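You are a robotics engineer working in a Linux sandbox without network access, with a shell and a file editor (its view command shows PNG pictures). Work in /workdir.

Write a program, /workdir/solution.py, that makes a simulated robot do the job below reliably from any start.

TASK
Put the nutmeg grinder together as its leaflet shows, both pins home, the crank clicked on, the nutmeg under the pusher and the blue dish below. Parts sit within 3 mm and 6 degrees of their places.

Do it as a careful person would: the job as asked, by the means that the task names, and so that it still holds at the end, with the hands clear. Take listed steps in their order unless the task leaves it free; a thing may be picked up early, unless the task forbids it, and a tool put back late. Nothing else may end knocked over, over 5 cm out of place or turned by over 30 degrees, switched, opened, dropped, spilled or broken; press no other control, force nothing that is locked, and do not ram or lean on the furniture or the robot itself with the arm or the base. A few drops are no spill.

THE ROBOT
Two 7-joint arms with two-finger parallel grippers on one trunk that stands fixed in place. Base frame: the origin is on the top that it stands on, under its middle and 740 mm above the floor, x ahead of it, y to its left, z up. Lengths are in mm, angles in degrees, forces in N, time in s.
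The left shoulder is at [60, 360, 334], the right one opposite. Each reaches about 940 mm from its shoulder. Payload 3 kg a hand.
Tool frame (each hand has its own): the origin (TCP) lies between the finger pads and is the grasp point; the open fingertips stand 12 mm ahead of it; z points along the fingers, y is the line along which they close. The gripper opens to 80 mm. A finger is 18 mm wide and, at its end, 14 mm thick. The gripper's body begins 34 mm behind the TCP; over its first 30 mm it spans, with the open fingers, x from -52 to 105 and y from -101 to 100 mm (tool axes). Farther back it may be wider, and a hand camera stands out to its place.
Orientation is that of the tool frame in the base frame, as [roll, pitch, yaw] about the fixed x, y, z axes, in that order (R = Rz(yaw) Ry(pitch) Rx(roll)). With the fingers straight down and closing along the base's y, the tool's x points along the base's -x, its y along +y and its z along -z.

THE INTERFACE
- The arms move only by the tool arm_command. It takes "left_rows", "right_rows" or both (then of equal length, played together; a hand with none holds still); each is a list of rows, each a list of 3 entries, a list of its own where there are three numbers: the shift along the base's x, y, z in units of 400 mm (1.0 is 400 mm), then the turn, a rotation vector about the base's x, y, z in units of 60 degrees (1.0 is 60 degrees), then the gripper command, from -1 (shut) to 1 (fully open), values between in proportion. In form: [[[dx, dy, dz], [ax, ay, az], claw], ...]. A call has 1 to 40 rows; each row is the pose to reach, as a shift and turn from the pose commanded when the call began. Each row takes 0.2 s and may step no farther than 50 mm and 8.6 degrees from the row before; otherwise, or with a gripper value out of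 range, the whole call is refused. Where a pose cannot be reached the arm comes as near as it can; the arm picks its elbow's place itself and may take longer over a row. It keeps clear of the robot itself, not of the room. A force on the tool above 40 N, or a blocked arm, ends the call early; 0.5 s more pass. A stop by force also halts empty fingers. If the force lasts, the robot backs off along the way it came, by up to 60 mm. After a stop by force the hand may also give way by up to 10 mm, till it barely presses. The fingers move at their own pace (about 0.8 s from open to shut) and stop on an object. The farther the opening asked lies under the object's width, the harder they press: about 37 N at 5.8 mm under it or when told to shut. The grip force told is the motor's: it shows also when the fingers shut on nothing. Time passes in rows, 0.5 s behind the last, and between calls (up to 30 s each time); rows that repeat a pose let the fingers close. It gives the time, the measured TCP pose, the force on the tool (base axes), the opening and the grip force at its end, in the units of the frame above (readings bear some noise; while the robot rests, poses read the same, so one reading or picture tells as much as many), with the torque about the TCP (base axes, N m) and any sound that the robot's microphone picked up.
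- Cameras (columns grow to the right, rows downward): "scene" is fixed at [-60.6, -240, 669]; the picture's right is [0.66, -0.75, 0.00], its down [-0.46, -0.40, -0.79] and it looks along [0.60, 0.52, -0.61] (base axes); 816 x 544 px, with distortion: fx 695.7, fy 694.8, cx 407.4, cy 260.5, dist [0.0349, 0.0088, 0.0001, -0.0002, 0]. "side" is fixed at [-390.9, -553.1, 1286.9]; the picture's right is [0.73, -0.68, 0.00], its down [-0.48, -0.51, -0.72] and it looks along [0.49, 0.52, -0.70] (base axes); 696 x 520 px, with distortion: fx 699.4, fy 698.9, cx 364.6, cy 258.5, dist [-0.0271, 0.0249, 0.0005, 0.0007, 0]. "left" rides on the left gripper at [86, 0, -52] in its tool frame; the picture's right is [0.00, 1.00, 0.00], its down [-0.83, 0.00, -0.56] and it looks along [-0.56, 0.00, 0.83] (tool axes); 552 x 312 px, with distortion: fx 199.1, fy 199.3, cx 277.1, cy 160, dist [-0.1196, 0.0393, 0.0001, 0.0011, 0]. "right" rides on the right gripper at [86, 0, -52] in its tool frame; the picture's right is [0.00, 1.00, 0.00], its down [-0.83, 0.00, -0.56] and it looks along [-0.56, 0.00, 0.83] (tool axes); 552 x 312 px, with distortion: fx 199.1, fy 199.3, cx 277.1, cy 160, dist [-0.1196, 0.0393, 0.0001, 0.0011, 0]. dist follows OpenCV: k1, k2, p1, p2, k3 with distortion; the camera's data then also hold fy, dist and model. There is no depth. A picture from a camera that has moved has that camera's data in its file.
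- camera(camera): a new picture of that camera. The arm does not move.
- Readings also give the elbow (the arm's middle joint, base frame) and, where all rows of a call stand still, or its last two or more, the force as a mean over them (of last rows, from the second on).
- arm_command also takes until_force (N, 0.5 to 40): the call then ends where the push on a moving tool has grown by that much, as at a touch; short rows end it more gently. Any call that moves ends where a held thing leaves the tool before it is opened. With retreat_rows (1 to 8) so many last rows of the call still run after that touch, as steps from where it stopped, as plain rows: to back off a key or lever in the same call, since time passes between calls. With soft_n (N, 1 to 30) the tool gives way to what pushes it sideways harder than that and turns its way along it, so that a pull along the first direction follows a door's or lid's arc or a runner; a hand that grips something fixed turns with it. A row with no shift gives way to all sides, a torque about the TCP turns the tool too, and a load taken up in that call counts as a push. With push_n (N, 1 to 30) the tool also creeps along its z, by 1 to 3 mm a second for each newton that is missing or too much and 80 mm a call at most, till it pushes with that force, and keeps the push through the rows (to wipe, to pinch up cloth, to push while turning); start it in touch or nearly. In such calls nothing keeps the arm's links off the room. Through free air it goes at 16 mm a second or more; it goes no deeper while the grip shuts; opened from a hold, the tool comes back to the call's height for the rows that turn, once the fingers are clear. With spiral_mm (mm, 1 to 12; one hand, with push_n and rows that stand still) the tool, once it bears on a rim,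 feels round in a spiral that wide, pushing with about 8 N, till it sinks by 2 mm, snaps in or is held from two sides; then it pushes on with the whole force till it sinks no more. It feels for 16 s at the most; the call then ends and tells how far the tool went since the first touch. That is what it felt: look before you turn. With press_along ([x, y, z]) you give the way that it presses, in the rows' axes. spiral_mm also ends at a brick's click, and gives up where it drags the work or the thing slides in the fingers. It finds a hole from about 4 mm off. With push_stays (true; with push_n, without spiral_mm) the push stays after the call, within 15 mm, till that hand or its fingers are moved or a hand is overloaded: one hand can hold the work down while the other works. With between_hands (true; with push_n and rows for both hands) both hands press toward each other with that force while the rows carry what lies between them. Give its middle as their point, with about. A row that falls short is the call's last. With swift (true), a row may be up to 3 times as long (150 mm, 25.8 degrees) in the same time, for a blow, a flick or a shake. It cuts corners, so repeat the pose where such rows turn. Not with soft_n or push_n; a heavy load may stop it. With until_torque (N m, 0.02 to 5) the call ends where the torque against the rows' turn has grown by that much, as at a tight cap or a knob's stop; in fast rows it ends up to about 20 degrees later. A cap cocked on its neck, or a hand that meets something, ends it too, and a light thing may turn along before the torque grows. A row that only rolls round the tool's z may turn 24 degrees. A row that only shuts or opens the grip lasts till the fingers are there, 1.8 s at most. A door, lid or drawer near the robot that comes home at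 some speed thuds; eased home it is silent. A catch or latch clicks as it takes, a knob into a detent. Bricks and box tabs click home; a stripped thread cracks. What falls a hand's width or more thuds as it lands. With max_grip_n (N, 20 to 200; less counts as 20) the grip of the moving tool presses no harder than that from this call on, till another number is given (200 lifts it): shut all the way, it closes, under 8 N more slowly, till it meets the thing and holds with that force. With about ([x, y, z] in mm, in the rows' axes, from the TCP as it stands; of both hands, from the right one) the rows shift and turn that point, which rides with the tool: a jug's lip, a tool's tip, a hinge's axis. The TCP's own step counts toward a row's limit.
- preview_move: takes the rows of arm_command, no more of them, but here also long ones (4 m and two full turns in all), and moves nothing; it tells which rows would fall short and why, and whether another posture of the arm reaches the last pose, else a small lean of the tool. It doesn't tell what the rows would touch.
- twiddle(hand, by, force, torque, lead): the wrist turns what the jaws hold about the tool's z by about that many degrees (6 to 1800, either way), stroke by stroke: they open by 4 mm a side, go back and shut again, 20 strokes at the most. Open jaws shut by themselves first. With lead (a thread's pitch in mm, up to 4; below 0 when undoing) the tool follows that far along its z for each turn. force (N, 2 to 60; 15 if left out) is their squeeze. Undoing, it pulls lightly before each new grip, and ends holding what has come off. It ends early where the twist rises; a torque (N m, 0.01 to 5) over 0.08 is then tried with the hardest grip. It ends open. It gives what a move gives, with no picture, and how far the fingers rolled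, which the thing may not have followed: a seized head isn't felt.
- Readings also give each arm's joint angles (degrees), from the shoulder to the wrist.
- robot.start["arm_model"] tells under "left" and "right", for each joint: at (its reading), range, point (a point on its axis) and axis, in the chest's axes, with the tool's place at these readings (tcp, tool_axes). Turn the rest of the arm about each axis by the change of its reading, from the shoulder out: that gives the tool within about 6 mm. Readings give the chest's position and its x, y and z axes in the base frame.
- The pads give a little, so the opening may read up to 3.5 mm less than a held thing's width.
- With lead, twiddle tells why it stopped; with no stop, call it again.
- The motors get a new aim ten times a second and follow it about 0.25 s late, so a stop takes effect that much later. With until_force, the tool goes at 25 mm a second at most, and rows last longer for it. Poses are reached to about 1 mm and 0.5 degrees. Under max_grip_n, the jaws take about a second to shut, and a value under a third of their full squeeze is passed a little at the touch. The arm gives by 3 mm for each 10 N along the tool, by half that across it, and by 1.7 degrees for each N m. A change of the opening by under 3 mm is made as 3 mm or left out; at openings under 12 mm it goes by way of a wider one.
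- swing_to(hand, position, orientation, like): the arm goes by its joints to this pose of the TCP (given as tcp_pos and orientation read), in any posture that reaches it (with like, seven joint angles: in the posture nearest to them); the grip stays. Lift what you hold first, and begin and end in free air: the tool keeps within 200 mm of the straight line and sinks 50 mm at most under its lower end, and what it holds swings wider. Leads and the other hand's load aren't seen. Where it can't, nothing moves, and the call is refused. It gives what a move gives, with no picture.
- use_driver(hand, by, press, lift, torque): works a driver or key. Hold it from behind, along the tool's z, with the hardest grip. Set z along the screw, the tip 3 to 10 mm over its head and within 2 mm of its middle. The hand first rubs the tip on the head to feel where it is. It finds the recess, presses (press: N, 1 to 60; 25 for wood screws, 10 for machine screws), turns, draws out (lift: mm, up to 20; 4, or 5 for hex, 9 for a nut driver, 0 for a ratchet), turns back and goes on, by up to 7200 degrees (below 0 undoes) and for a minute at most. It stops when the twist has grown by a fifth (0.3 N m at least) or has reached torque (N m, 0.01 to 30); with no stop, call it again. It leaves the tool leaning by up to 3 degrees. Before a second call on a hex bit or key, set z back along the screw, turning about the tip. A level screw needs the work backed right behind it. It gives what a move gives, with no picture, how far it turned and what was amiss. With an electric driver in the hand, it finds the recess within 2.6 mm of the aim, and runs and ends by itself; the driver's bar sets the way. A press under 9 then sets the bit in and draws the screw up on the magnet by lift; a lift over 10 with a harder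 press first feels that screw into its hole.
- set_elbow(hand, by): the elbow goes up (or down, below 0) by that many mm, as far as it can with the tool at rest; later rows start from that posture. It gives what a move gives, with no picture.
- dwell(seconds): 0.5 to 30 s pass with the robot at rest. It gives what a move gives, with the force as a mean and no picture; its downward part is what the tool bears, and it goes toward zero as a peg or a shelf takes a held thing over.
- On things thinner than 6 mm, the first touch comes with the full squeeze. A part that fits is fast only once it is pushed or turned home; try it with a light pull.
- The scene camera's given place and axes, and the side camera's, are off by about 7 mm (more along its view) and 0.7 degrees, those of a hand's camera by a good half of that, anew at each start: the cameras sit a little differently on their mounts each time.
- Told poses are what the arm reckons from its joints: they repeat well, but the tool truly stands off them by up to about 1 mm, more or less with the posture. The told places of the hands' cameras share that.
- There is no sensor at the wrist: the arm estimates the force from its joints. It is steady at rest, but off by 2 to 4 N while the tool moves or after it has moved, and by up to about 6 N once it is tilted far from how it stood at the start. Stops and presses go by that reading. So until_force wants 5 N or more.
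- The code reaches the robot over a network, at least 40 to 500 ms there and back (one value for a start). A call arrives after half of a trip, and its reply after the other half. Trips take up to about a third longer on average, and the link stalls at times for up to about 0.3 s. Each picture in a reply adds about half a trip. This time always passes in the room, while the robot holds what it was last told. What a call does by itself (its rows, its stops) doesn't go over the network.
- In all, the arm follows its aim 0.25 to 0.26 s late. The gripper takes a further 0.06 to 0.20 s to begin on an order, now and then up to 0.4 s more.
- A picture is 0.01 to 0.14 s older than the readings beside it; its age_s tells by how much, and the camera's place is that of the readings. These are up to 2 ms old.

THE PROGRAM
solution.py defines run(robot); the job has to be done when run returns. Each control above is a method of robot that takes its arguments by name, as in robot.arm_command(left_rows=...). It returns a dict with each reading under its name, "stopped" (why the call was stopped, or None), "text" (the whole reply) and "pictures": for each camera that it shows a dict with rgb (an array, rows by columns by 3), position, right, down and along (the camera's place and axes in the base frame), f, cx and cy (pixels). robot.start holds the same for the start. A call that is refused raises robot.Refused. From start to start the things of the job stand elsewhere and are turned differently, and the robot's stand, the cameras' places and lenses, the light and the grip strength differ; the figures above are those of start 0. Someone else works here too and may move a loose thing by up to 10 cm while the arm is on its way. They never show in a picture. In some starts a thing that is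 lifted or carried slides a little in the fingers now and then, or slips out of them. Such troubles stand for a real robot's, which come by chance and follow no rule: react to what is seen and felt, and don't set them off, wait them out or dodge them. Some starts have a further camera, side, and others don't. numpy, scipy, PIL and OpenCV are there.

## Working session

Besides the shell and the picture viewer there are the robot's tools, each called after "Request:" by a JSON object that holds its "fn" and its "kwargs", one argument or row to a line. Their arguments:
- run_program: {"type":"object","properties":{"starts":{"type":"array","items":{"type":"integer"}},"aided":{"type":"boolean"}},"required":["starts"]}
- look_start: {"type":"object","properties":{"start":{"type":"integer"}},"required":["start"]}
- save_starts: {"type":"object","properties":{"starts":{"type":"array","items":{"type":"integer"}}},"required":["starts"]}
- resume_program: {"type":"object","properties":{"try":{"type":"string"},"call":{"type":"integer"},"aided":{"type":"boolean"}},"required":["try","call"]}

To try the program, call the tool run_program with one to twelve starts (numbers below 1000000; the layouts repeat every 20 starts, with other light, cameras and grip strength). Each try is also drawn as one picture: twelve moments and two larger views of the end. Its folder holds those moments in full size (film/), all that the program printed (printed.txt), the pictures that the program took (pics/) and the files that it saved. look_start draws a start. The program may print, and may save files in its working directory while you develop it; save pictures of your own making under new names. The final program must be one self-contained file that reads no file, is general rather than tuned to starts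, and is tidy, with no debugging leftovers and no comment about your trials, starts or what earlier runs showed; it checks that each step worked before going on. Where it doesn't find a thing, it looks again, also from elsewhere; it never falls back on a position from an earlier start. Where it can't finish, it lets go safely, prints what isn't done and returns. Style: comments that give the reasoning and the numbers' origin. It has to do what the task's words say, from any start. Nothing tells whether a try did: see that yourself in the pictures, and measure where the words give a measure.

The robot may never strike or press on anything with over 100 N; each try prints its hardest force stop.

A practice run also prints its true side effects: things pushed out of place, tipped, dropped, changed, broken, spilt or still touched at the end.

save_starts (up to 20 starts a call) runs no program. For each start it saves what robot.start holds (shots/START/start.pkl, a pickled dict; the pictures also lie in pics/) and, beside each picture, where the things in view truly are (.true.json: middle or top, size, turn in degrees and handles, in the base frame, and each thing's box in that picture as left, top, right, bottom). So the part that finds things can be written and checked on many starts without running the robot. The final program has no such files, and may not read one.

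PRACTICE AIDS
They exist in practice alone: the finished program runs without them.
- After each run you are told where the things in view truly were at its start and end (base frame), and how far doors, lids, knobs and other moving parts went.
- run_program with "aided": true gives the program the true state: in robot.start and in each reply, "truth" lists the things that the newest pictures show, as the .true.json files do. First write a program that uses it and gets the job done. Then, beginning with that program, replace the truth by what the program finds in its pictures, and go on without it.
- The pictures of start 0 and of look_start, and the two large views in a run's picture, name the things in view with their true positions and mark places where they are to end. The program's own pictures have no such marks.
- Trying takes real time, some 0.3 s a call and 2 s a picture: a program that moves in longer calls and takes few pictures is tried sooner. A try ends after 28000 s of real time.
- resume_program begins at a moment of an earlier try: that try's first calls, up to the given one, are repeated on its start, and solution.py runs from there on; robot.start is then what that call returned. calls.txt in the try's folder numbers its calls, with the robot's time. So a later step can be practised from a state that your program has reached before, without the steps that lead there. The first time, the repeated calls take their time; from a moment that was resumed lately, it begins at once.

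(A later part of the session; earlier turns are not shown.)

Request:
{"fn": "run_program", "kwargs": {
  "starts": [77,78,79,80,81,82,83,84,85,86,87,88]
}}

```text
start 77: the program ran to its end; ended at 2278 s after 1156 calls; force stops 0; side effects: none; picture: runs/073_start77/film.png
truly, at the start (base frame, mm): iron grinder base middle [435.0, 277.0, 20.0], turned -177.0 degrees; square column middle [181.0, 174.0, 40.0], turned -84.0 degrees; lock pin middle [432.0, 116.0, 19.0], turned 0.0 degrees; grinder housing middle [261.0, 324.0, 47.0], turned 165.0 degrees; lock pin middle [482.0, 116.0, 19.0], turned 0.0 degrees; grating drum middle [557.0, 131.0, 39.0], turned -160.0 degrees; feed chute middle [583.0, 226.0, 21.0], turned 178.0 degrees; round nutmeg middle [586.0, 299.0, 11.0], turned 39.0 degrees; wooden pusher middle [634.0, 359.0, 30.0], turned 47.0 degrees; blue catch dish middle [710.0, 179.0, 12.0], turned 138.0 degrees; red grinder crank middle [250.0, 177.0, 14.0], turned -80.0 degrees; grinder leaflet middle [379.0, 529.0, 133.0], turned 1.0 degrees; drum rest middle [497.0, 131.0, 11.0], turned 0.0 degrees
truly, at the end (base frame, mm): iron grinder base middle [541.0, 277.0, 20.0], turned 0.0 degrees; square column middle [507.0, 277.0, 56.0], turned 180.0 degrees; lock pin middle [507.0, 267.0, 29.0], turned 0.0 degrees; grinder housing middle [506.0, 278.0, 119.0], turned 0.0 degrees; lock pin middle [507.0, 269.0, 83.0], turned -1.0 degrees; grating drum middle [506.0, 278.0, 124.0], turned -90.0 degrees; feed chute middle [508.0, 278.0, 175.0], turned 90.0 degrees; round nutmeg middle [508.0, 282.0, 157.0], turned -172.0 degrees; wooden pusher middle [509.0, 277.0, 197.0], turned 90.0 degrees; blue catch dish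 middle [574.0, 278.0, 23.0], turned 47.0 degrees; red grinder crank middle [454.0, 277.0, 97.0], turned 73.0 degrees
housing: not where it was: housing
crank: the crank slipped out of the fingers
crank: the crank is not where it was set down
crank: the fingers did not get the crank
crank: the crank slipped out of the fingers
crank: the left arm finds no clear way
crank: the grinder stood in the way
crank: the crank is not where it was set down
chute: the chute has slid in the fingers

start 78: the program ran to its end; ended at 1377 s after 916 calls; force stops 0; side effects: none; picture: runs/073_start78/film.png
truly, at the start (base frame, mm): iron grinder base middle [346.0, 347.0, 20.0], turned 81.0 degrees; square column middle [215.0, 260.0, 40.0], turned 153.0 degrees; lock pin middle [407.0, 148.0, 19.0], turned -2.0 degrees; grinder housing middle [159.0, 521.0, 47.0], turned -39.0 degrees; lock pin middle [457.0, 146.0, 19.0], turned -2.0 degrees; grating drum middle [532.0, 158.0, 39.0], turned -162.0 degrees; feed chute middle [517.0, 374.0, 21.0], turned 159.0 degrees; round nutmeg middle [540.0, 319.0, 11.0], turned -42.0 degrees; wooden pusher middle [458.0, 330.0, 30.0], turned -71.0 degrees; blue catch dish middle [619.0, 404.0, 12.0], turned 125.0 degrees; red grinder crank middle [301.0, 149.0, 14.0], turned -84.0 degrees; grinder leaflet middle [438.0, 581.0, 133.0], turned 0.0 degrees; drum rest middle [472.0, 160.0, 11.0], turned -2.0 degrees
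truly, at the end (base frame, mm): iron grinder base middle [345.0, 347.0, 20.0], turned 15.0 degrees; square column middle [313.0, 337.0, 56.0], turned -165.0 degrees; lock pin middle [315.0, 328.0, 83.0], turned 14.0 degrees; grinder housing middle [311.0, 336.0, 119.0], turned 15.0 degrees; lock pin middle [315.0, 329.0, 29.0], turned -174.0 degrees; grating drum middle [310.0, 336.0, 124.0], turned 106.0 degrees; feed chute middle [312.0, 337.0, 175.0], turned -165.0 degrees; round nutmeg middle [311.0, 341.0, 157.0], turned -87.0 degrees; wooden pusher middle [311.0, 336.0, 197.0], turned -75.0 degrees; blue catch dish middle [377.0, 354.0, 23.0], turned 140.0 degrees; red grinder crank middle [260.0, 323.0, 96.0], turned -58.0 degrees
housing: the housing slipped out of the fingers
crank: the crank has slid in the fingers
pusher: the pusher has slid in the fingers
pusher: the pusher has slid in the fingers

start 79: the program ran to its end; ended at 1417 s after 954 calls; force stops 0; side effects: none; picture: runs/073_start79/film.png
truly, at the start (base frame, mm): iron grinder base middle [466.0, 372.0, 20.0], turned 171.0 degrees; square column middle [197.0, 212.0, 40.0], turned -105.0 degrees; lock pin middle [367.0, 199.0, 19.0], turned 2.0 degrees; grinder housing middle [193.0, 450.0, 47.0], turned -167.0 degrees; lock pin middle [417.0, 200.0, 19.0], turned 2.0 degrees; grating drum middle [491.0, 217.0, 39.0], turned -158.0 degrees; feed chute middle [626.0, 477.0, 21.0], turned 170.0 degrees; round nutmeg middle [675.0, 282.0, 11.0], turned -93.0 degrees; wooden pusher middle [601.0, 298.0, 30.0], turned 59.0 degrees; blue catch dish middle [624.0, 389.0, 12.0], turned 85.0 degrees; red grinder crank middle [261.0, 226.0, 14.0], turned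 -92.0 degrees; grinder leaflet middle [455.0, 611.0, 133.0], turned 0.0 degrees; drum rest middle [431.0, 215.0, 11.0], turned 2.0 degrees
truly, at the end (base frame, mm): iron grinder base middle [465.0, 413.0, 20.0], turned 0.0 degrees; square column middle [431.0, 413.0, 56.0], turned -180.0 degrees; lock pin middle [432.0, 404.0, 83.0], turned 1.0 degrees; grinder housing middle [430.0, 412.0, 119.0], turned 0.0 degrees; lock pin middle [431.0, 405.0, 29.0], turned 0.0 degrees; grating drum middle [429.0, 413.0, 124.0], turned 91.0 degrees; feed chute middle [432.0, 413.0, 175.0], turned 90.0 degrees; round nutmeg middle [434.0, 417.0, 157.0], turned -91.0 degrees; wooden pusher middle [431.0, 412.0, 197.0], turned 0.0 degrees; blue catch dish middle [498.0, 414.0, 23.0], turned 81.0 degrees; red grinder crank middle [378.0, 413.0, 96.0], turned -81.0 degrees
pin1: the pin1 has slid in the fingers
pin2: the pin2 does not go in
crank: the crank has slid in the fingers
dish: the dish has slid in the fingers

start 80: the program ran to its end; ended at 1098 s after 727 calls; force stops 0; side effects: none; picture: runs/073_start80/film.png
truly, at the start (base frame, mm): iron grinder base middle [438.0, 352.0, 20.0], turned 0.0 degrees; square column middle [305.0, 348.0, 40.0], turned 3.0 degrees; lock pin middle [385.0, 147.0, 19.0], turned 11.0 degrees; grinder housing middle [184.0, 179.0, 47.0], turned -108.0 degrees; lock pin middle [434.0, 157.0, 19.0], turned 11.0 degrees; grating drum middle [505.0, 185.0, 39.0], turned -149.0 degrees; feed chute middle [656.0, 302.0, 21.0], turned 90.0 degrees; round nutmeg middle [228.0, 291.0, 11.0], turned 177.0 degrees; wooden pusher middle [355.0, 443.0, 30.0], turned 177.0 degrees; blue catch dish middle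 [568.0, 309.0, 12.0], turned -136.0 degrees; red grinder crank middle [265.0, 178.0, 14.0], turned -90.0 degrees; grinder leaflet middle [452.0, 581.0, 133.0], turned 0.0 degrees; drum rest middle [446.0, 174.0, 11.0], turned 11.0 degrees
truly, at the end (base frame, mm): iron grinder base middle [420.0, 331.0, 20.0], turned -15.0 degrees; square column middle [387.0, 340.0, 56.0], turned -15.0 degrees; lock pin middle [384.0, 331.0, 29.0], turned -16.0 degrees; grinder housing middle [386.0, 340.0, 119.0], turned -16.0 degrees; lock pin middle [385.0, 331.0, 83.0], turned -15.0 degrees; grating drum middle [385.0, 340.0, 124.0], turned 74.0 degrees; feed chute middle [388.0, 340.0, 175.0], turned 74.0 degrees; round nutmeg middle [391.0, 343.0, 157.0], turned 40.0 degrees; wooden pusher middle [387.0, 339.0, 197.0], turned 164.0 degrees; blue catch dish middle [452.0, 322.0, 24.0], turned -121.0 degrees; red grinder crank middle [336.0, 354.0, 97.0], turned -2.0 degrees
looking: the base has moved between the pictures

start 81: the program ran to its end; ended at 965 s after 670 calls; force stops 0; side effects: none; picture: runs/073_start81/film.png
truly, at the start (base frame, mm): iron grinder base middle [433.0, 438.0, 20.0], turned -90.0 degrees; square column middle [195.0, 451.0, 40.0], turned -121.0 degrees; lock pin middle [418.0, 267.0, 19.0], turned 0.0 degrees; grinder housing middle [280.0, 418.0, 47.0], turned -80.0 degrees; lock pin middle [468.0, 267.0, 19.0], turned 0.0 degrees; grating drum middle [543.0, 282.0, 39.0], turned -160.0 degrees; feed chute middle [583.0, 496.0, 21.0], turned 6.0 degrees; round nutmeg middle [337.0, 228.0, 11.0], turned -141.0 degrees; wooden pusher middle [563.0, 383.0, 30.0], turned 100.0 degrees; blue catch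 dish middle [640.0, 418.0, 12.0], turned -56.0 degrees; red grinder crank middle [272.0, 296.0, 14.0], turned -89.0 degrees; grinder leaflet middle [396.0, 647.0, 133.0], turned -2.0 degrees; drum rest middle [483.0, 282.0, 11.0], turned 0.0 degrees
truly, at the end (base frame, mm): iron grinder base middle [432.0, 439.0, 20.0], turned -2.0 degrees; square column middle [398.0, 440.0, 56.0], turned 178.0 degrees; lock pin middle [397.0, 430.0, 29.0], turned -2.0 degrees; grinder housing middle [396.0, 439.0, 119.0], turned -2.0 degrees; lock pin middle [398.0, 430.0, 83.0], turned 0.0 degrees; grating drum middle [396.0, 439.0, 124.0], turned 89.0 degrees; feed chute middle [399.0, 440.0, 175.0], turned -2.0 degrees; round nutmeg middle [398.0, 443.0, 157.0], turned 129.0 degrees; wooden pusher middle [398.0, 439.0, 197.0], turned 88.0 degrees; blue catch dish middle [465.0, 438.0, 23.0], turned -28.0 degrees; red grinder crank middle [345.0, 441.0, 96.0], turned -42.0 degrees

start 82: the program ran to its end; ended at 1066 s after 637 calls; force stops 1, the hardest at 40 N; side effects: none; picture: runs/073_start82/film.png
truly, at the start (base frame, mm): iron grinder base middle [365.0, 346.0, 20.0], turned 139.0 degrees; square column middle [198.0, 375.0, 40.0], turned -179.0 degrees; lock pin middle [412.0, 158.0, 19.0], turned 2.0 degrees; grinder housing middle [173.0, 231.0, 47.0], turned -96.0 degrees; lock pin middle [462.0, 159.0, 19.0], turned 2.0 degrees; grating drum middle [537.0, 176.0, 39.0], turned -158.0 degrees; feed chute middle [638.0, 117.0, 21.0], turned -89.0 degrees; round nutmeg middle [170.0, 134.0, 11.0], turned 114.0 degrees; wooden pusher middle [689.0, 405.0, 30.0], turned -67.0 degrees; blue catch dish middle [618.0,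 364.0, 12.0], turned -168.0 degrees; red grinder crank middle [263.0, 152.0, 14.0], turned -89.0 degrees; grinder leaflet middle [451.0, 561.0, 133.0], turned 0.0 degrees; drum rest middle [477.0, 174.0, 11.0], turned 2.0 degrees
truly, at the end (base frame, mm): iron grinder base middle [385.0, 366.0, 20.0], turned 0.0 degrees; square column middle [351.0, 365.0, 56.0], turned -180.0 degrees; lock pin middle [351.0, 356.0, 83.0], turned 0.0 degrees; grinder housing middle [349.0, 365.0, 119.0], turned 0.0 degrees; lock pin middle [351.0, 357.0, 29.0], turned -1.0 degrees; grating drum middle [349.0, 365.0, 124.0], turned 91.0 degrees; feed chute middle [350.0, 365.0, 175.0], turned -1.0 degrees; round nutmeg middle [352.0, 369.0, 157.0], turned 115.0 degrees; wooden pusher middle [350.0, 364.0, 197.0], turned 179.0 degrees; blue catch dish middle [418.0, 366.0, 23.0], turned -137.0 degrees; red grinder crank middle [297.0, 365.0, 96.0], turned -33.0 degrees

start 83: the program ran to its end; ended at 1370 s after 1001 calls; force stops 0; side effects: none; picture: runs/073_start83/film.png
truly, at the start (base frame, mm): iron grinder base middle [380.0, 453.0, 20.0], turned 88.0 degrees; square column middle [250.0, 443.0, 40.0], turned 125.0 degrees; lock pin middle [398.0, 257.0, 19.0], turned 3.0 degrees; grinder housing middle [174.0, 522.0, 47.0], turned -99.0 degrees; lock pin middle [447.0, 259.0, 19.0], turned 3.0 degrees; grating drum middle [522.0, 277.0, 39.0], turned -157.0 degrees; feed chute middle [666.0, 389.0, 21.0], turned 123.0 degrees; round nutmeg middle [635.0, 249.0, 11.0], turned 8.0 degrees; wooden pusher middle [617.0, 483.0, 30.0], turned -121.0 degrees; blue catch dish middle [513.0, 400.0, 12.0], turned -55.0 degrees; red grinder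 crank middle [265.0, 322.0, 14.0], turned -111.0 degrees; grinder leaflet middle [473.0, 670.0, 133.0], turned 4.0 degrees; drum rest middle [462.0, 274.0, 11.0], turned 3.0 degrees
truly, at the end (base frame, mm): iron grinder base middle [398.0, 494.0, 20.0], turned 3.0 degrees; square column middle [364.0, 492.0, 56.0], turned 3.0 degrees; lock pin middle [364.0, 483.0, 83.0], turned 3.0 degrees; grinder housing middle [361.0, 492.0, 119.0], turned 4.0 degrees; lock pin middle [364.0, 483.0, 29.0], turned 2.0 degrees; grating drum middle [361.0, 492.0, 124.0], turned 94.0 degrees; feed chute middle [364.0, 493.0, 175.0], turned -176.0 degrees; round nutmeg middle [366.0, 496.0, 157.0], turned 11.0 degrees; wooden pusher middle [363.0, 492.0, 197.0], turned -177.0 degrees; blue catch dish middle [430.0, 495.0, 23.0], turned -44.0 degrees; red grinder crank middle [310.0, 490.0, 96.0], turned -83.0 degrees
pin1: the pin1 does not go in
pin2: the pin2 does not go in
chute: not where it was: dish
pusher: the pusher has slid in the fingers
dish: the dish has slid in the fingers

start 84: the program ran to its end; ended at 1089 s after 639 calls; force stops 0; side effects: none; picture: runs/073_start84/film.png
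truly, at the start (base frame, mm): iron grinder base middle [396.0, 313.0, 20.0], turned -4.0 degrees; square column middle [265.0, 282.0, 40.0], turned 33.0 degrees; lock pin middle [427.0, 154.0, 19.0], turned 1.0 degrees; grinder housing middle [192.0, 266.0, 47.0], turned -170.0 degrees; lock pin middle [477.0, 155.0, 19.0], turned 1.0 degrees; grating drum middle [552.0, 171.0, 39.0], turned -159.0 degrees; feed chute middle [526.0, 295.0, 21.0], turned 55.0 degrees; round nutmeg middle [238.0, 149.0, 11.0], turned 119.0 degrees; wooden pusher middle [598.0, 317.0, 30.0], turned -32.0 degrees; blue catch dish middle [682.0, 348.0, 12.0], turned 124.0 degrees; red grinder crank middle [294.0, 184.0, 14.0], turned -87.0 degrees; grinder leaflet middle [445.0, 554.0, 133.0], turned 0.0 degrees; drum rest middle [492.0, 170.0, 11.0], turned 1.0 degrees
truly, at the end (base frame, mm): iron grinder base middle [396.0, 313.0, 20.0], turned -4.0 degrees; square column middle [362.0, 315.0, 56.0], turned -4.0 degrees; lock pin middle [362.0, 306.0, 29.0], turned -4.0 degrees; grinder housing middle [361.0, 316.0, 119.0], turned -4.0 degrees; lock pin middle [362.0, 307.0, 83.0], turned -3.0 degrees; grating drum middle [360.0, 316.0, 124.0], turned 87.0 degrees; feed chute middle [363.0, 316.0, 175.0], turned -4.0 degrees; round nutmeg middle [364.0, 319.0, 157.0], turned 117.0 degrees; wooden pusher middle [364.0, 315.0, 197.0], turned -94.0 degrees; blue catch dish middle [429.0, 310.0, 23.0], turned 150.0 degrees; red grinder crank middle [309.0, 318.0, 97.0], turned 63.0 degrees

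start 85: the program ran to its end; ended at 915 s after 638 calls; force stops 0; side effects: none; picture: runs/073_start85/film.png
truly, at the start (base frame, mm): iron grinder base middle [465.0, 355.0, 20.0], turned 2.0 degrees; square column middle [209.0, 343.0, 40.0], turned 177.0 degrees; lock pin middle [382.0, 156.0, 19.0], turned -2.0 degrees; grinder housing middle [313.0, 404.0, 47.0], turned -64.0 degrees; lock pin middle [432.0, 155.0, 19.0], turned -2.0 degrees; grating drum middle [507.0, 167.0, 39.0], turned -161.0 degrees; feed chute middle [325.0, 322.0, 21.0], turned 75.0 degrees; round nutmeg middle [532.0, 270.0, 11.0], turned 108.0 degrees; wooden pusher middle [588.0, 416.0, 30.0], turned -3.0 degrees; blue catch dish middle [625.0, 311.0, 12.0], turned -129.0 degrees; red grinder crank middle [246.0, 227.0, 14.0], turned -91.0 degrees; grinder leaflet middle [398.0, 576.0, 133.0], turned 2.0 degrees; drum rest middle [447.0, 169.0, 11.0], turned -2.0 degrees
truly, at the end (base frame, mm): iron grinder base middle [465.0, 355.0, 20.0], turned 2.0 degrees; square column middle [431.0, 353.0, 56.0], turned 2.0 degrees; lock pin middle [431.0, 344.0, 83.0], turned 0.0 degrees; grinder housing middle [429.0, 352.0, 119.0], turned 1.0 degrees; lock pin middle [431.0, 344.0, 29.0], turned 3.0 degrees; grating drum middle [429.0, 352.0, 124.0], turned 91.0 degrees; feed chute middle [431.0, 352.0, 175.0], turned -89.0 degrees; round nutmeg middle [431.0, 349.0, 157.0], turned 77.0 degrees; wooden pusher middle [431.0, 353.0, 198.0], turned 1.0 degrees; blue catch dish middle [497.0, 356.0, 23.0], turned -127.0 degrees; red grinder crank middle [378.0, 352.0, 96.0], turned -28.0 degrees

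start 86: the program ran to its end; ended at 1074 s after 687 calls; force stops 0; side effects: none; picture: runs/073_start86/film.png
truly, at the start (base frame, mm): iron grinder base middle [380.0, 332.0, 20.0], turned 173.0 degrees; square column middle [199.0, 280.0, 40.0], turned -41.0 degrees; lock pin middle [432.0, 162.0, 19.0], turned -3.0 degrees; grinder housing middle [234.0, 376.0, 47.0], turned 165.0 degrees; lock pin middle [482.0, 159.0, 19.0], turned -3.0 degrees; grating drum middle [558.0, 170.0, 39.0], turned -162.0 degrees; feed chute middle [400.0, 428.0, 21.0], turned 2.0 degrees; round nutmeg middle [215.0, 134.0, 11.0], turned -159.0 degrees; wooden pusher middle [546.0, 439.0, 30.0], turned 162.0 degrees; blue catch dish middle [577.0, 363.0, 12.0], turned -173.0 degrees; red grinder crank middle [323.0, 151.0, 14.0], turned -101.0 degrees; grinder leaflet middle [468.0, 574.0, 133.0], turned -2.0 degrees; drum rest middle [498.0, 173.0, 11.0], turned -3.0 degrees
truly, at the end (base frame, mm): iron grinder base middle [461.0, 312.0, 20.0], turned 13.0 degrees; square column middle [428.0, 304.0, 56.0], turned 13.0 degrees; lock pin middle [431.0, 295.0, 83.0], turned 12.0 degrees; grinder housing middle [427.0, 303.0, 119.0], turned 13.0 degrees; lock pin middle [430.0, 295.0, 29.0], turned 13.0 degrees; grating drum middle [426.0, 303.0, 124.0], turned 103.0 degrees; feed chute middle [429.0, 304.0, 175.0], turned 12.0 degrees; round nutmeg middle [429.0, 308.0, 157.0], turned -149.0 degrees; wooden pusher middle [429.0, 303.0, 197.0], turned -168.0 degrees; blue catch dish middle [493.0, 320.0, 23.0], turned -130.0 degrees; red grinder crank middle [376.0, 292.0, 97.0], turned 12.0 degrees

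start 87: the program ran to its end; ended at 847 s after 599 calls; force stops 0; side effects: none; picture: runs/073_start87/film.png
truly, at the start (base frame, mm): iron grinder base middle [425.0, 376.0, 20.0], turned -10.0 degrees; square column middle [271.0, 382.0, 40.0], turned 25.0 degrees; lock pin middle [385.0, 147.0, 19.0], turned -1.0 degrees; grinder housing middle [219.0, 306.0, 47.0], turned -47.0 degrees; lock pin middle [435.0, 146.0, 19.0], turned -1.0 degrees; grating drum middle [510.0, 159.0, 39.0], turned -161.0 degrees; feed chute middle [405.0, 264.0, 21.0], turned 175.0 degrees; round nutmeg middle [330.0, 278.0, 11.0], turned -146.0 degrees; wooden pusher middle [545.0, 280.0, 30.0], turned -38.0 degrees; blue catch dish middle [655.0, 344.0, 12.0], turned 180.0 degrees; red grinder crank middle [243.0, 162.0, 14.0], turned -86.0 degrees; grinder leaflet middle [433.0, 570.0, 133.0], turned 0.0 degrees; drum rest middle [450.0, 160.0, 11.0], turned -1.0 degrees
truly, at the end (base frame, mm): iron grinder base middle [425.0, 377.0, 20.0], turned -10.0 degrees; square column middle [391.0, 382.0, 56.0], turned -10.0 degrees; lock pin middle [390.0, 373.0, 83.0], turned -11.0 degrees; grinder housing middle [390.0, 383.0, 119.0], turned -10.0 degrees; lock pin middle [389.0, 373.0, 29.0], turned -11.0 degrees; grating drum middle [389.0, 383.0, 124.0], turned 80.0 degrees; feed chute middle [392.0, 382.0, 175.0], turned 170.0 degrees; round nutmeg middle [393.0, 386.0, 157.0], turned 52.0 degrees; wooden pusher middle [392.0, 382.0, 197.0], turned -100.0 degrees; blue catch dish middle [455.0, 370.0, 23.0], turned 51.0 degrees; red grinder crank middle [339.0, 392.0, 97.0], turned 17.0 degrees

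start 88: the program ran to its end; ended at 1204 s after 647 calls; force stops 0; side effects: none; picture: runs/073_start88/film.png
truly, at the start (base frame, mm): iron grinder base middle [445.0, 473.0, 20.0], turned -7.0 degrees; square column middle [187.0, 469.0, 40.0], turned -9.0 degrees; lock pin middle [431.0, 242.0, 19.0], turned 1.0 degrees; grinder housing middle [282.0, 468.0, 47.0], turned 119.0 degrees; lock pin middle [481.0, 243.0, 19.0], turned 1.0 degrees; grating drum middle [556.0, 258.0, 39.0], turned -159.0 degrees; feed chute middle [578.0, 431.0, 21.0], turned -79.0 degrees; round nutmeg middle [339.0, 247.0, 11.0], turned 112.0 degrees; wooden pusher middle [600.0, 515.0, 30.0], turned -53.0 degrees; blue catch dish middle [705.0, 342.0, 12.0], turned -61.0 degrees; red grinder crank middle [231.0, 331.0, 14.0], turned -57.0 degrees; grinder leaflet middle [426.0, 673.0, 133.0], turned -3.0 degrees; drum rest middle [496.0, 257.0, 11.0], turned 1.0 degrees
truly, at the end (base frame, mm): iron grinder base middle [445.0, 473.0, 20.0], turned -7.0 degrees; square column middle [411.0, 477.0, 56.0], turned -7.0 degrees; lock pin middle [410.0, 468.0, 29.0], turned -9.0 degrees; grinder housing middle [408.0, 477.0, 119.0], turned -6.0 degrees; lock pin middle [409.0, 468.0, 83.0], turned -7.0 degrees; grating drum middle [408.0, 478.0, 124.0], turned 85.0 degrees; feed chute middle [410.0, 478.0, 175.0], turned -96.0 degrees; round nutmeg middle [410.0, 481.0, 157.0], turned -104.0 degrees; wooden pusher middle [411.0, 477.0, 197.0], turned 84.0 degrees; blue catch dish middle [477.0, 468.0, 23.0], turned -39.0 degrees; red grinder crank middle [357.0, 484.0, 96.0], turned -84.0 degrees
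```

```bash
cd /workdir; grep -h "facing" runs/073_*/dbg.txt | sort | cut -c1-100; cat dev/d.sh; grep -n "TROUBLE\|^take\|^nudge\|^drag\|refound\|stands\|down" runs/073_start77/dbg.txt | cut -c1-200
```

```text
  facing column 1 [0.196, 0.0]
  facing column 1 [0.243, 0.0]
  facing column 1 [0.245, 0.0]
  facing column 1 [0.245, 0.0]
  facing column 1 [0.26, 0.0]
  facing column 1 [0.264, 0.0]
  facing column 1 [0.267, 0.0]
  facing column 1 [0.267, 0.0]
  facing column 1 [0.27, 0.0]
  facing column 1 [0.283, 0.0]
  facing column 1 [0.286, 0.0]
  facing column 1 [0.3, 0.0]
  facing housing 1 [0.406, 0.327, 0.385, 0.305]
  facing housing 1 [0.443, 0.386, 0.429, 0.358]
  facing housing 1 [0.459, 0.398, 0.471, 0.378]
  facing housing 1 [0.485, 0.452, 0.516, 0.417]
  facing housing 1 [0.489, 0.424, 0.495, 0.391]
  facing housing 1 [0.511, 0.442, 0.525, 0.419]
  facing housing 1 [0.513, 0.469, 0.512, 0.436]
  facing housing 1 [0.514, 0.41, 0.49, 0.394]
  facing housing 1 [0.516, 0.438, 0.511, 0.399]
  facing housing 1 [0.532, 0.489, 0.547, 0.455]
  facing housing 1 [0.563, 0.514, 0.572, 0.474]
  facing housing 1 [0.565, 0.472, 0.542, 0.445]
#!/bin/bash
# dev/d.sh RUN_START [from-pattern] [to-pattern]: short log, or the full one between patterns
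f=runs/$(printf %03d $((10#${1%_*})))_start${1#*_}/dbg.txt
if [ -z "$2" ]; then grep -v '^cal\|push \|\[look\|  grinder\|  part\|truth-mine\|^found\|  before\|  grip\|  still\|would fall\|  down\|  stands\|  click False\|   way' $f | awk '!/^  load/ && (!/^  stayed/ || /SLID/)' | sed 's/^\(take [a-z0-9]* [a-z]* [0-9.]* [0-9]*\).*/\1/; s/^\(  peck [0-9]* [A-Za-z]* [-0-9.]*\).*/\1/; s/^  click True \([0-9.]*\).*/  click \1/' | cut -c1-150 | awk '/^  /{printf " |%s",substr($0,2);next}{printf "\n%s",$0}'; echo; else sed -n "/$2/,/${3:-^cpu}/p" $f | grep -v '  push \|would fall' | cut -c1-170; fi
24:take base left 8.0 0 [468.7, 279.3, 32.0] [180.0, -15.0, -86.7] -> [401.0, 276.7, 32.0] [180.0, -15.0, 90.5]
33:  down [434.5, 277.6, 0.5] [-0.2, -0.0, 0.2] [  1.    2.3 -14.5]
35:  stands [-0.   1.4  0.   0.   0.  -0.1] 0.62
37:take column right 8.0 0 [180.5, 173.8, 70.0] [180.0, -10.0, 6.7] -> [401.0, 278.2, 86.0] [180.0, -10.0, -89.6]
71:take pin1 left 4.5 0 [432.5, 85.3, 27.0] [-180.0, -45.0, 91.1] -> [400.9, 237.9, 37.0] [-180.0, -45.0, 90.1]
121:take housing right 8.0 0 [258.8, 324.8, 86.0] [180.0, -10.0, 165.1] -> [401.3, 278.2, 158.5] [-179.8, -9.9, 0.1]
125:TROUBLE housing not where it was: housing 197
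146:refound housing [314.4, 375.5, -0.0] [-0.0, -0.0, 153.0]
149:take housing right 8.0 0 [314.4, 375.5, 86.0] [180.0, -10.0, 153.0] -> [400.7, 278.6, 158.5] [-179.8, -9.9, 0.3]
187:take pin2 left 5.6 8 [482.2, 85.5, 27.0] [-180.0, -55.0, 90.6] -> [401.7, 230.7, 90.2] [179.7, -55.1, 90.4]
261:take drum left 8.0 19 [583.8, 131.6, 40.0] [-180.0, -35.0, -179.6] -> [444.6, 278.7, 125.5] [-179.8, -35.1, -179.7]
345:take crank right 8.0 0 [235.3, 203.6, 17.4] [-180.0, -12.0, 9.8] -> [338.0, 334.5, 127.9] [-180.0, -12.4, -0.8]
355:TROUBLE crank the crank slipped out of the fingers 456
374:refound crank [278.9, 253.2, 25.4] [-180.0, 19.6, 47.7]
376:take crank right 0.4 0 [276.4, 250.4, 23.1] [-180.0, -0.4, 47.7] -> [336.6, 158.9, 23.1] [-180.0, -0.4, -90.0]
387:  down [337.3, 156.2, 25.3] [179.9, 19.5, -89.9] [1.8 0.6 1.5]
389:  stands [-0.1  0.5 -0.  -0.  -0.  -0.4] 0.41
391:take crank left 2.4 0 [335.0, 96.1, 27.4] [160.1, 9.4, 176.2] -> [331.4, 74.7, 29.5] [180.0, -60.0, 150.0]
400:  down [341.7, 132.8, 17.5] [110.2, 0.1, -120.1] [-0.1  3.4  3.5]
402:  stands [ 3.4  1.1 -0.   0.   0.   0.7] 0.24
403:TROUBLE crank the crank is not where it was set down 545
416:take crank left 7.7 0 [324.7, 81.9, 32.1] [159.7, -9.4, 65.9] -> [550.8, 361.5, 21.9] [180.0, -10.0, 135.0]
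420:TROUBLE crank the fingers did not get the crank 578
438:refound crank [355.2, 136.9, 14.0] [90.0, 0.0, -106.2]
439:take crank left 7.8 0 [349.8, 80.7, 17.5] [-180.0, 6.0, -16.2] -> [338.2, 303.0, 174.3] [119.8, 3.4, 174.5]
450:TROUBLE crank the crank slipped out of the fingers 632
468:refound crank [338.5, 338.7, 24.9] [179.9, 17.7, 103.8]
469:take crank left 1.3 0 [324.8, 394.2, 21.4] [-179.9, -7.7, -76.2] -> [247.5, 170.7, 20.0] [180.0, -9.6, 30.0]
471:TROUBLE crank the left arm finds no clear way 660
484:nudge crank None
485:drag housing 20 ('left', np.float64(8.0), '[400.6, 277.9, 158.1] [180.0, -9.6, 179.6]', array([120.,   0.,   0.]))
486:take chute left 8.0 0 [582.8, 226.3, 32.0] [180.0, -10.0, -92.6] -> [343.0, 106.0, 32.0] [180.0, -10.0, 180.0]
495:  down [342.9, 106.3, 0.3] [0.2, -0.0, -0.1] [0.4 2.  2.8]
497:  stands [-0.3  0.8  0.   0.   0.  -0. ] 0.65
498:take nutmeg left 8.0 0 [584.9, 299.8, 17.0] [-180.0, -0.0, -120.0] -> [645.0, 180.0, 17.0] [180.0, 0.0, 180.0]
507:  down [645.5, 180.2, 0.1] [0.0, -0.2, -0.2] [0.3 1.1 1.3]
509:  stands [ 0.1  1.4  0.  -0.   0.   0. ] 0.54
513:TROUBLE crank the grinder stood in the way 745
531:refound base [540.8, 277.8, 0.0] [0.0, -0.0, -0.3]
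532:take crank left 3.2 0 [339.4, 333.9, 18.1] [179.9, -22.3, 103.8] -> [365.6, 215.9, 18.8] [180.0, -20.4, 90.0]
543:  down [366.2, 220.0, 25.0] [180.0, 19.5, 89.9] [0.4 0.6 2.2]
545:  stands [-0.2 -0.5  0.  -0.  -0.   1.2] 0.45
546:take crank left 0.6 0 [363.5, 280.1, 27.4] [-160.1, 9.4, -175.4] -> [300.3, 189.6, 29.5] [180.0, -60.0, 30.0]
555:  down [289.7, 247.9, 18.6] [-109.8, 0.5, -60.0] [-0.1  0.   4.9]
557:  stands [-3.8 -1.1 -0.  -0.  -0.   1.3] 0.26
558:TROUBLE crank the crank is not where it was set down 812
576:refound crank [287.1, 247.8, 14.0] [-90.0, -0.0, -50.2]
578:take crank right 6.1 0 [315.2, 198.9, 17.5] [-180.0, -6.0, -140.2] -> [444.5, 223.6, 127.9] [180.0, -5.6, 178.9]
639:take chute left 8.0 0 [341.9, 106.4, 32.0] [-180.0, -10.0, -179.4] -> [507.6, 278.6, 185.3] [-179.8, -10.3, 178.6]
651:TROUBLE chute the chute has slid in the fingers 932
652:  down [343.5, 106.5, 22.3] [-0.2, -0.0, -0.0] [0.7 1.7 1.4]
654:  stands [0.1 0.6 0.  0.  0.  0.5] 0.69
666:take chute left 8.0 0 [342.4, 107.1, 32.0] [180.0, -10.0, -178.8] -> [507.5, 278.7, 185.3] [-179.8, -10.3, 179.3]
710:take nutmeg left 7.0 48 [645.1, 181.3, 17.0] [180.0, -5.0, -180.0] -> [507.9, 279.1, 211.7] [179.9, -5.2, 29.0]
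753:take pusher left 7.4 11 [633.5, 359.4, 33.0] [180.0, 5.0, 47.6] -> [507.6, 277.3, 211.6] [-179.9, 4.0, 89.6]
790:take dish left 1.1 0 [710.3, 182.9, 29.5] [180.0, 30.0, 90.0] -> [577.2, 277.7, 41.5] [180.0, 30.0, -0.0]
```

```bash
cd /workdir; grep -n -i "stop" runs/073_start82/dbg.txt | grep -v "until\|peck" | head -10 | cut -c1-300; grep -n -i "40 N\|above" runs/073_start82/calls.txt | head | cut -c1-300; cat src/g_arm.py
```

```text
34:   stop: arm_command stopped in row 1 (left hand): the force on the tool passed its limit at 40 N (the readings are from after the stop); the commanded pose is now the measured one


# ---------------------------------------------------------------------------
# Moving an arm
# ---------------------------------------------------------------------------


SLIDE = 20.0    # mm that a part may slide before it leaves the fingers: the length of their pads


class Trouble(Exception):
    """A step did not work; the text says what was seen or felt."""


class Arm:
    def __init__(self, job, hand, parking):
        self.job, self.robot, self.hand = job, job.robot, hand
        self.chain = Chain(self.robot.start, hand)
        self.mount = Mount()
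        self.opening = 80.0                 # what the fingers were last told
        self.load, self.grip = None, None   # the part in the hand, and its pose in the tool frame
        self.taken, self.held_width = None, 0.0     # that pose and the opening when it was gripped
        self.source = None                  # where it lay before
        self.marks, self.slid = None, False     # its edges in the last picture, and whether they have ever moved
        self.daring = 0.0                   # how much of the margins a plan may use up
        self.swivels = (0,)                 # how far aside a plan may turn the elbow to take a part
        self.swivel = 0                     # how far aside it is now
        self.parking, self.parked = parking, self.chain.solve(parking)[0][0]
        self.other = None
        self.barred = []                    # poses that looked reachable, but are not

    def read(self, what):
        return np.array(self.job.reply[self.hand + "_" + what], float)

    @property
    def T(self):
        rotation = Rotation.from_euler("xyz", self.read("orientation"), degrees=True)
        return pose(self.read("tcp_pos"), rotation.as_matrix())

    @property
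    def width(self):
        return float(self.read("width"))

    def force(self):
        key = "mean force" if self.hand + "_mean force" in self.job.reply else "ft_force"
        return self.read(key)

    def row(self, shift, spin):
        return [(shift / 400).tolist(), (spin / 60).tolist(), self.opening / 40 - 1]

    def as_rows(self, poses):
        """Rows through poses. They count from the pose as it reads, so a steady sag drops out."""
        now = self.T
        return {self.hand + "_rows": [self.row(T[:3, 3] - now[:3, 3], untwist(T @ inv(now))[3:]) for T in poses]}

    def rows(self, poses, opening=None, **options):
        self.opening = self.opening if opening is None else float(np.clip(opening, 0, 80))
        return self.job.call("arm_command", **self.as_rows(poses), **options)

    def step(self, shift, spin=np.zeros(3)):
        """Rows for a small move. Under load they must count from the pose as commanded, not as it reads."""
        return {self.hand + "_rows": [self.row(shift, spin)] * 3}

    def check_load(self):
        if self.load and (self.width < self.held_width - 6 or "left the tool" in str(self.job.reply["stopped"])):
            name, self.load = self.load, None
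            self.job.places[name] = self.T @ self.grip
            self.job.lost.add(name)
            raise Trouble(f"the {name} slipped out of the fingers")

    def load_balls(self):
        """The part in the hand. One that has slid may hang lower."""
        if self.load:
            lower = inv(self.T) @ shifted(self.T @ self.grip, -UP * SLIDE)
            return np.vstack([load_balls(self.load, T) for T in [self.grip] + [lower] * self.slid])
        return None

    def follow(self, poses, opening=None):
        """Runs through poses in free air, and makes sure that it got there."""
        while poses:
            now = self.T
            # The arm shares a turn of the hand out among its joints, so its elbow is seen to every 70 degrees.
            n = next((k for k, T in enumerate(poses[:38]) if k and gap(now, T)[1] > 70), min(len(poses), 38))
            piece, poses = poses[:n], poses[n:]
            reply = self.rows(line(now, piece[0], 45, 8) + piece[1:], opening)
            self.check_load()
            if reply["stopped"] or gap(self.T, piece[-1])[0] > 8:
                self.barred.append((poses or piece)[-1])
                why = reply["stopped"] or "out of reach"
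                raise Trouble(f"the {self.hand} arm did not get where it was sent ({why})")
            self.tidy_elbow()

    def move(self, T, step=20.0, opening=None):
        self.follow(line(self.T, T, step), opening)

    def settle(self, T):
        """Takes out what a move left of its error."""
        for _ in range(2):
            mm, degrees = gap(self.T, T)
            if mm > 0.25 or degrees > 0.15:
                self.rows(line(self.T, T, 5) + [T])

    def fingers(self, opening, **options):
        self.rows([self.T] * 2, opening, **options)
        for _ in range(4):
            before = self.width
            self.rows([self.T])
            if abs(self.width - before) < 0.3:
                break

    def push(self, way, length, force, step=1.5):
        """Goes up to `length` along `way` till the push has grown by `force`; tells whether it touched."""
        now = self.T
        reply = self.rows(line(now, shifted(now, way * length), max(step, length / 38)), until_force=force)
        self.check_load()
        return bool(reply["stopped"])

    def feel_to(self, T, way=None, force=12):
        """Feels its way to T, along the fingers or another `way`; tells whether it got there. In some postures the
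        force reading jumps while the arm moves, so only a second stop at the same place counts."""
        way = T[:3, 2] if way is None else way
        left = (T - self.T)[:3, 3] @ way
        while left > 4 and self.push(way, left - 3, force, 4):
            before, left = left, (T - self.T)[:3, 3] @ way
            dbg("   stop", round(left, 1), self.force().round(1))
            if before - left < 1.5:
                return False
        self.settle(T)
        return True

    def tidy_elbow(self):
        """The arm lets its elbow drift aside; the plans, and the room to the wall, count on it on top."""
        (q,), (room,) = self.chain.solve(self.T)
        if not self.swivel and room > 0 and np.linalg.norm(self.chain.frames(q)[0][:3, 3] - self.read("elbow")) > 35:
            self.job.call("set_elbow", hand=self.hand, by=100)

    def reaches(self, T):
        """Asks the robot, which keeps a wider berth of itself in places, whether a pose can be had."""
        self.other.park()
        first, last = self.chain.solve([self.T, T])[0]
        way = list(self.chain.frames(np.linspace(first, last, 8)[1:-1])[3]) + [T]
        if "no clear posture" in self.job.call("preview_move", **self.as_rows(way))["text"]:
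            self.barred.append(T)
            dbg("  barred", self.hand, fmt(T))
            return False
        return True

    def look(self):
        reply = self.job.call("camera", camera=self.hand)
        dbg_look(self, reply)
        load = [(SHAPES[self.load], self.T @ self.grip)] if self.load else []
        return View(reply["pictures"][self.hand], self.mount, self.T, self.width, load)

    def links(self, q):
        elbow, fore, wrist, _ = self.chain.frames(q)
        shoulder = elbow @ TR(-CRANKED, 0, -UPPER) @ RZ(-self.chain.sign * q[..., 2])
        return np.concatenate([placed(shoulder, SHOULDER), placed(elbow, ELBOW), placed(fore, FOREARM),
                               placed(wrist, WRIST_LINK)], -2)

    def pedestals(self):
        """Both arms' fixed feet and the camera mast between them, as they measure in the pictures, with the
        berth that the robot keeps of them."""
        feet = [(pose(arm.chain.shoulder * [1, 1, 0] + [0, 0, z]), np.array([r, r, h]), True)
                for arm, radius in ((self, 78), (self.other, 87)) for r, z, h in ((90, 30, 30), (radius, 200, 200))]
        between = (self.chain.shoulder + self.other.chain.shoulder) / 2
        return feet + [(pose(between), np.array([60, 60, 600]), True)]

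    def as_solids(self, q=None):
        """This arm as something that the other may hit."""
        q = self.read("joint angles") if q is None else q
        tool = self.chain.frames(q)[3]
        balls = [(pose(b[:3]), np.full(3, b[3]), True) for b in self.links(q)]
        return balls + [(tool @ TR(0, 0, -80), np.array([32, 104, 46]), False),
                        (tool @ TR(70, 0, -65), np.array([38, 22, 32]), False),
                        (tool @ TR(0, 0, -11), np.array([11, 60, 23]), False),
                        (tool @ TR(0, 0, -140), np.array([75, 75, 30]), True)]

    def hand_clearance(self, tool, width, solids, extra=None, far=40.0, fingers=1.0):
        """Air (mm, beyond the margins) between the hand at each pose and the solids. That at the fingers
        counts `fingers` times."""
        hand = HAND if extra is None else np.vstack([HAND, extra])
        return np.minimum(distance(placed(tool, hand), solids + self.pedestals(), far),
                          fingers * distance(placed(tool, finger_balls(width)), solids, far / fingers))

    def clearance(self, q, width, solids, extra=None, far=40.0, fingers=1.0):
        """The same for the whole arm in each posture."""
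        return np.minimum(self.hand_clearance(self.chain.frames(q)[3], width, solids, extra, far, fingers),
                          distance(self.links(q), solids, far))

    def can_be_at(self, T, load=True):
        """Whether the arm reaches a pose, and touches nothing there (with its load, if that counts)."""
        q, room = self.chain.solve(T)
        solids = solids_of(self.job.places, but=[self.load]) + self.other.as_solids()
        return room[0] > 0 and self.clearance(q, self.width, solids, self.load_balls() if load else None)[0] > -3

    def way_to(self, T, opening=None, swivel=0):
        """Postures that lead to T and keep clear of all that is known, straight in the joints if that will do."""
        solids = solids_of(self.job.places, but=[self.load]) + self.other.as_solids()
        width = self.width if self.load or opening is None else max(self.width, opening)
        load = self.load_balls()
        (first,), (room,) = self.chain.solve(self.T)
        if self.swivel or room < -10:
            first = self.read("joint angles")
        (last,), (room,) = self.chain.solve(T, swivel)
        ends = self.clearance(np.array([first, last]), width, solids, load)

        def postures(way):
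            return np.vstack([np.linspace(a, b, int(np.abs(b - a).max() / 2.5) + 2)[1:] for a, b in zip(way, way[1:])])

        def is_clear(q, air):
            # Near its ends, a way needs no more air than they have themselves.
            P = self.chain.frames(np.vstack([first, q]))[3][:, :3, 3]
            wanted = np.minimum.reduce([np.full(len(q), air),
                                        ends[0] - 1 + air / 100 * np.linalg.norm(P[1:] - P[0], axis=1),
                                        ends[1] - 1 + air / 100 * np.linalg.norm(P[1:] - P[-1], axis=1)])
            return all((self.clearance(q[k::4], width, solids, load, air + 1) >= wanted[k::4]).all()
                       for k in (2, 0, 1, 3) if len(q) > k)

        for air, tries in ((15, 30), (8, 120), (3, 300), (1, 0)) if room > 0 and ends[1] > -3 else ():
            for q in map(postures, self.ways(first, last, swivel, tries)):
                if is_clear(q, air):
                    dbg("   way", self.hand, air, len(q)) if air < 15 else None
                    return q
        dbg("   no way", self.hand, round(room, 1), ends.round(1), first.round(), last.round(), self.read("joint angles").round())
        return None

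    def go(self, way, T, opening=None, swivel=0):
        """Goes through postures to T. Rows leave the posture to the arm, so to and from an odd one it goes by its
        joints, 15 degrees at a time."""
        poses = list(self.chain.frames(way)[3][:-1]) + [T]
        if not (swivel or self.swivel):
            return self.follow(thinned(self.T, poses, 25 if self.load else 40), opening)
        self.swivel = swivel or self.swivel
        self.rows([self.T], opening)
        for q, S in list(zip(way, poses))[::-6][::-1]:
            self.swing(S, q)
        self.swivel = swivel

    def swing(self, T, q):
        reply = self.job.call("swing_to", hand=self.hand, position=T[:3, 3].tolist(), like=q.tolist(),
                              orientation=Rotation.from_matrix(T[:3, :3]).as_euler("xyz", degrees=True).tolist())
        dbg("   swing", q.round(), (self.read("joint angles") - q).round(), np.round(gap(self.T, T), 1), reply["time"])
        self.check_load()
        if reply["stopped"] or np.abs(self.read("joint angles") - q)[3:].max() > 25:
            raise Trouble(f"the {self.hand} arm did not get into its posture")

    def travel(self, T, opening=None, swivel=0):
        way = self.way_to(T, opening, swivel)
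        if way is None:
            self.barred.append(T)
            raise Trouble(f"the {self.hand} arm finds no clear way")
        self.go(way, T, opening, swivel)

    def reach_in(self, push):
        """Brings the fingers to a planned pose, feeling the last of the way; tells whether they got there."""
        self.travel(push.pose @ TR(0, 0, -BACK), push.opening)
        self.settle(push.pose @ TR(0, 0, -BACK))
        return self.feel_to(push.pose)

    def look_from(self, poses):
        """A list with one picture, from the first of the poses that can be got to; or an empty one."""
        self.other.park()
        for T in poses:
            way = self.way_to(T, 80) if self.can_be_at(T) else None
            if way is not None:
                self.go(way, T, None if self.load else 80)
                return [self.look()]
        return []

    def come_over(self, T):
        """Brings the load to a pose or, if there is room, so far above it that a slide on the way does no harm."""
        self.other.park()
        high = shifted(T, UP * SLIDE)
        self.travel(high if self.can_be_at(high) else T)

    def park(self):
        """The other arm's plans count on this one's whole posture, so that is put right, too."""
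        if gap(self.T, self.parking)[0] > 20:
            self.travel(self.parking)
            if np.abs(self.read("joint angles") - self.parked).max() > 6:
                with suppress(self.robot.Refused):
                    self.swing(self.parking, self.parked)

    def ways(self, first, last, swivel, tries):
        """Ways in the joints: the straight one, then over the top, then by random postures; short ones first."""
        def exits(q, swivel):
            T = self.chain.frames(q)[3]
            poses = [shifted(T @ TR(0, 0, -back), UP * up) for up in ((15, 30, 45, 90) if swivel else (50, 110, 180))
                     for back in (0, 50)]
            found, room = self.chain.solve(poses, swivel)
            lifts = [[]] + [[p] for p, r in zip(found, room) if r > JOINT_ROOM and np.abs(p - q).max() < 60]
            # From a corner close to its foot, the arm may first have to swing round that as it is.
            swings = (50, 75, -50) if swivel or tries > 200 else ()
            return lifts + [way + [[q, *way][-1] + a * np.eye(7)[0]] for way in lifts for a in swings]

        plain = [[first, *a, *b[::-1], last] for a in exits(first, self.swivel) for b in exits(last, swivel)]
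        yield from sorted(plain, key=lambda way: np.abs(np.diff(way, axis=0)[:, :6]).max(1).sum() + len(way))
        dice, (low, high) = np.random.default_rng(tries), self.chain.limits.T
        for k in range(tries):
            # Leaning the upper arm back and opening the elbow lifts the hand and hardly tilts it.
            spread, lift = np.array([1, 1, 0, 1, 1, 1, 2]) * (4 + 25 * k / tries), np.array([0, -12, 0, 0, 0, 12, 0])
            vias = [first + (last - first) * t + dice.normal(size=7) * spread + lift
                    for t in np.sort(dice.random(1 + k % 2))]
            yield [first, *np.clip(vias, low + JOINT_ROOM, high - JOINT_ROOM), last]


def thinned(start, poses, step):
    """As few of the poses as keep each row within `step` mm and 7 degrees."""
    kept = [start]
    for before, T in zip([start] + poses, poses):
        mm, degrees = gap(kept[-1], T)
        if (mm > step or degrees > 7) and before is not kept[-1]:
            kept += line(kept[-1], before, step, 7)
    return kept[1:] + line(kept[-1], poses[-1], step, 7)
```

```bash
cd /workdir; sed -n 24,40p runs/073_start82/dbg.txt | cut -c1-220; for f in runs/06[238]_*/dbg.txt; do grep -B3 -A2 "passed its limit" $f | cut -c1-170 | sed "s|^|$(echo $f | cut -c6-16) |"; done
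```

```text
take base left 4.7 0 [389.7, 323.5, 32.0] [-180.0, -20.0, 48.4] -> [350.0, 366.1, 32.0] [-180.0, -20.0, -90.1]
  [look 11 call 54 t 137]
  before [-0.2 -1.   0.  -0.   0.  -0. ] 0.66 430
  grip 44.0 [-1.  -2.3  2. ] [  -2.2   14.5    3.9  156.5 -104.8   16.8  -26.8]
  [look 12 call 61 t 147]
  load base [-0.2 -0.1 -0.6 -0.  -0.2  0.3] 0.62 398 44.0
  [look 13 call 63 t 150]
  stayed 0.95 374 
  load base [-0.4 -0.1 -0.6 -0.2 -0.2  0.2] 0.63 398 44.0
  down [383.6, 366.5, 0.6] [0.2, -0.0, -0.3] [  0.1  -1.6 -15. ]
   stop: arm_command stopped in row 1 (left hand): the force on the tool passed its limit at 40 N (the readings are from after the stop); the commanded pose is now the measured one
  [look 14 call 72 t 176]
  stands [-1.4 -0.5  0.   0.   0.  -0.2] 0.62
take column left 8.0 0 [197.8, 375.2, 70.0] [180.0, -60.0, -179.6] -> [348.6, 365.6, 86.0] [180.0, -60.0, 179.7]
  [look 15 call 77 t 185]
  before [-0.3  0.1  0.  -0.   0.   0.3] 0.5 170
  grip 30.0 [-1.  -2.6  0.2] [  6.8  13.3  -9.1 161.1  -0.3  65.8  -2.4]
063_start54   grip 43.9 [ 0.6 -1.8  2.7] [ -0.4  22.9   0.  139.9 -29.5  27.4 -34.4]
063_start54   [look 12 call 68 t 182]
063_start54   load base [-0.4 -0.2 -0.3 -0.1 -0.1 -0. ] 0.55 378 43.9
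063_start54    stop: arm_command stopped in row 2 (left hand): the force on the tool passed its limit at 40 N (the readings are from after the stop); the commanded pose is now the me
063_start54 TROUBLE making room the left arm did not get where it was sent (stopped in row 2 (left hand): the force on the tool passed its limit at 40 N (the readings are from after 
063_start54   down [474.7, 355.3, 0.4] [0.1, 0.1, -151.4] [  0.8   1.4 -15.2]
063_start54   [look 13 call 75 t 196]
068_start66   stayed 0.94 333 
068_start66   load base [-0.4 -0.3 -0.7 -0.  -0.2  0.2] 0.63 377 43.9
068_start66   down [419.8, 331.0, 0.8] [0.4, -0.1, -1.5] [ -0.7   2.4 -18. ]
068_start66    stop: arm_command stopped in row 1 (left hand): the force on the tool passed its limit at 40 N (the readings are from after the stop); the commanded pose is now the me
068_start66   [look 14 call 72 t 184]
068_start66   stands [ 0.  -1.5  0.   0.  -0.   0.5] 0.68
068_start75 take base left 7.9 0 [410.7, 349.0, 32.0] [-180.0, -20.0, 91.7] -> [371.0, 350.0, 32.0] [-180.0, -20.0, 90.0]
068_start75   [look 11 call 54 t 131]
068_start75   before [ 0.4 -0.8  0.   0.   0.   0.1] 0.6 372
068_start75    stop: arm_command stopped in row 1 (left hand): the force on the tool passed its limit at 40 N (the readings are from after the stop); the commanded pose is now the me
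068_start75   grip 43.9 [-1.1  1.3 -0.6] [  2.8  15.2  -1.  154.8 -60.9  22.4 -27.2]
068_start75   [look 12 call 62 t 141]
```

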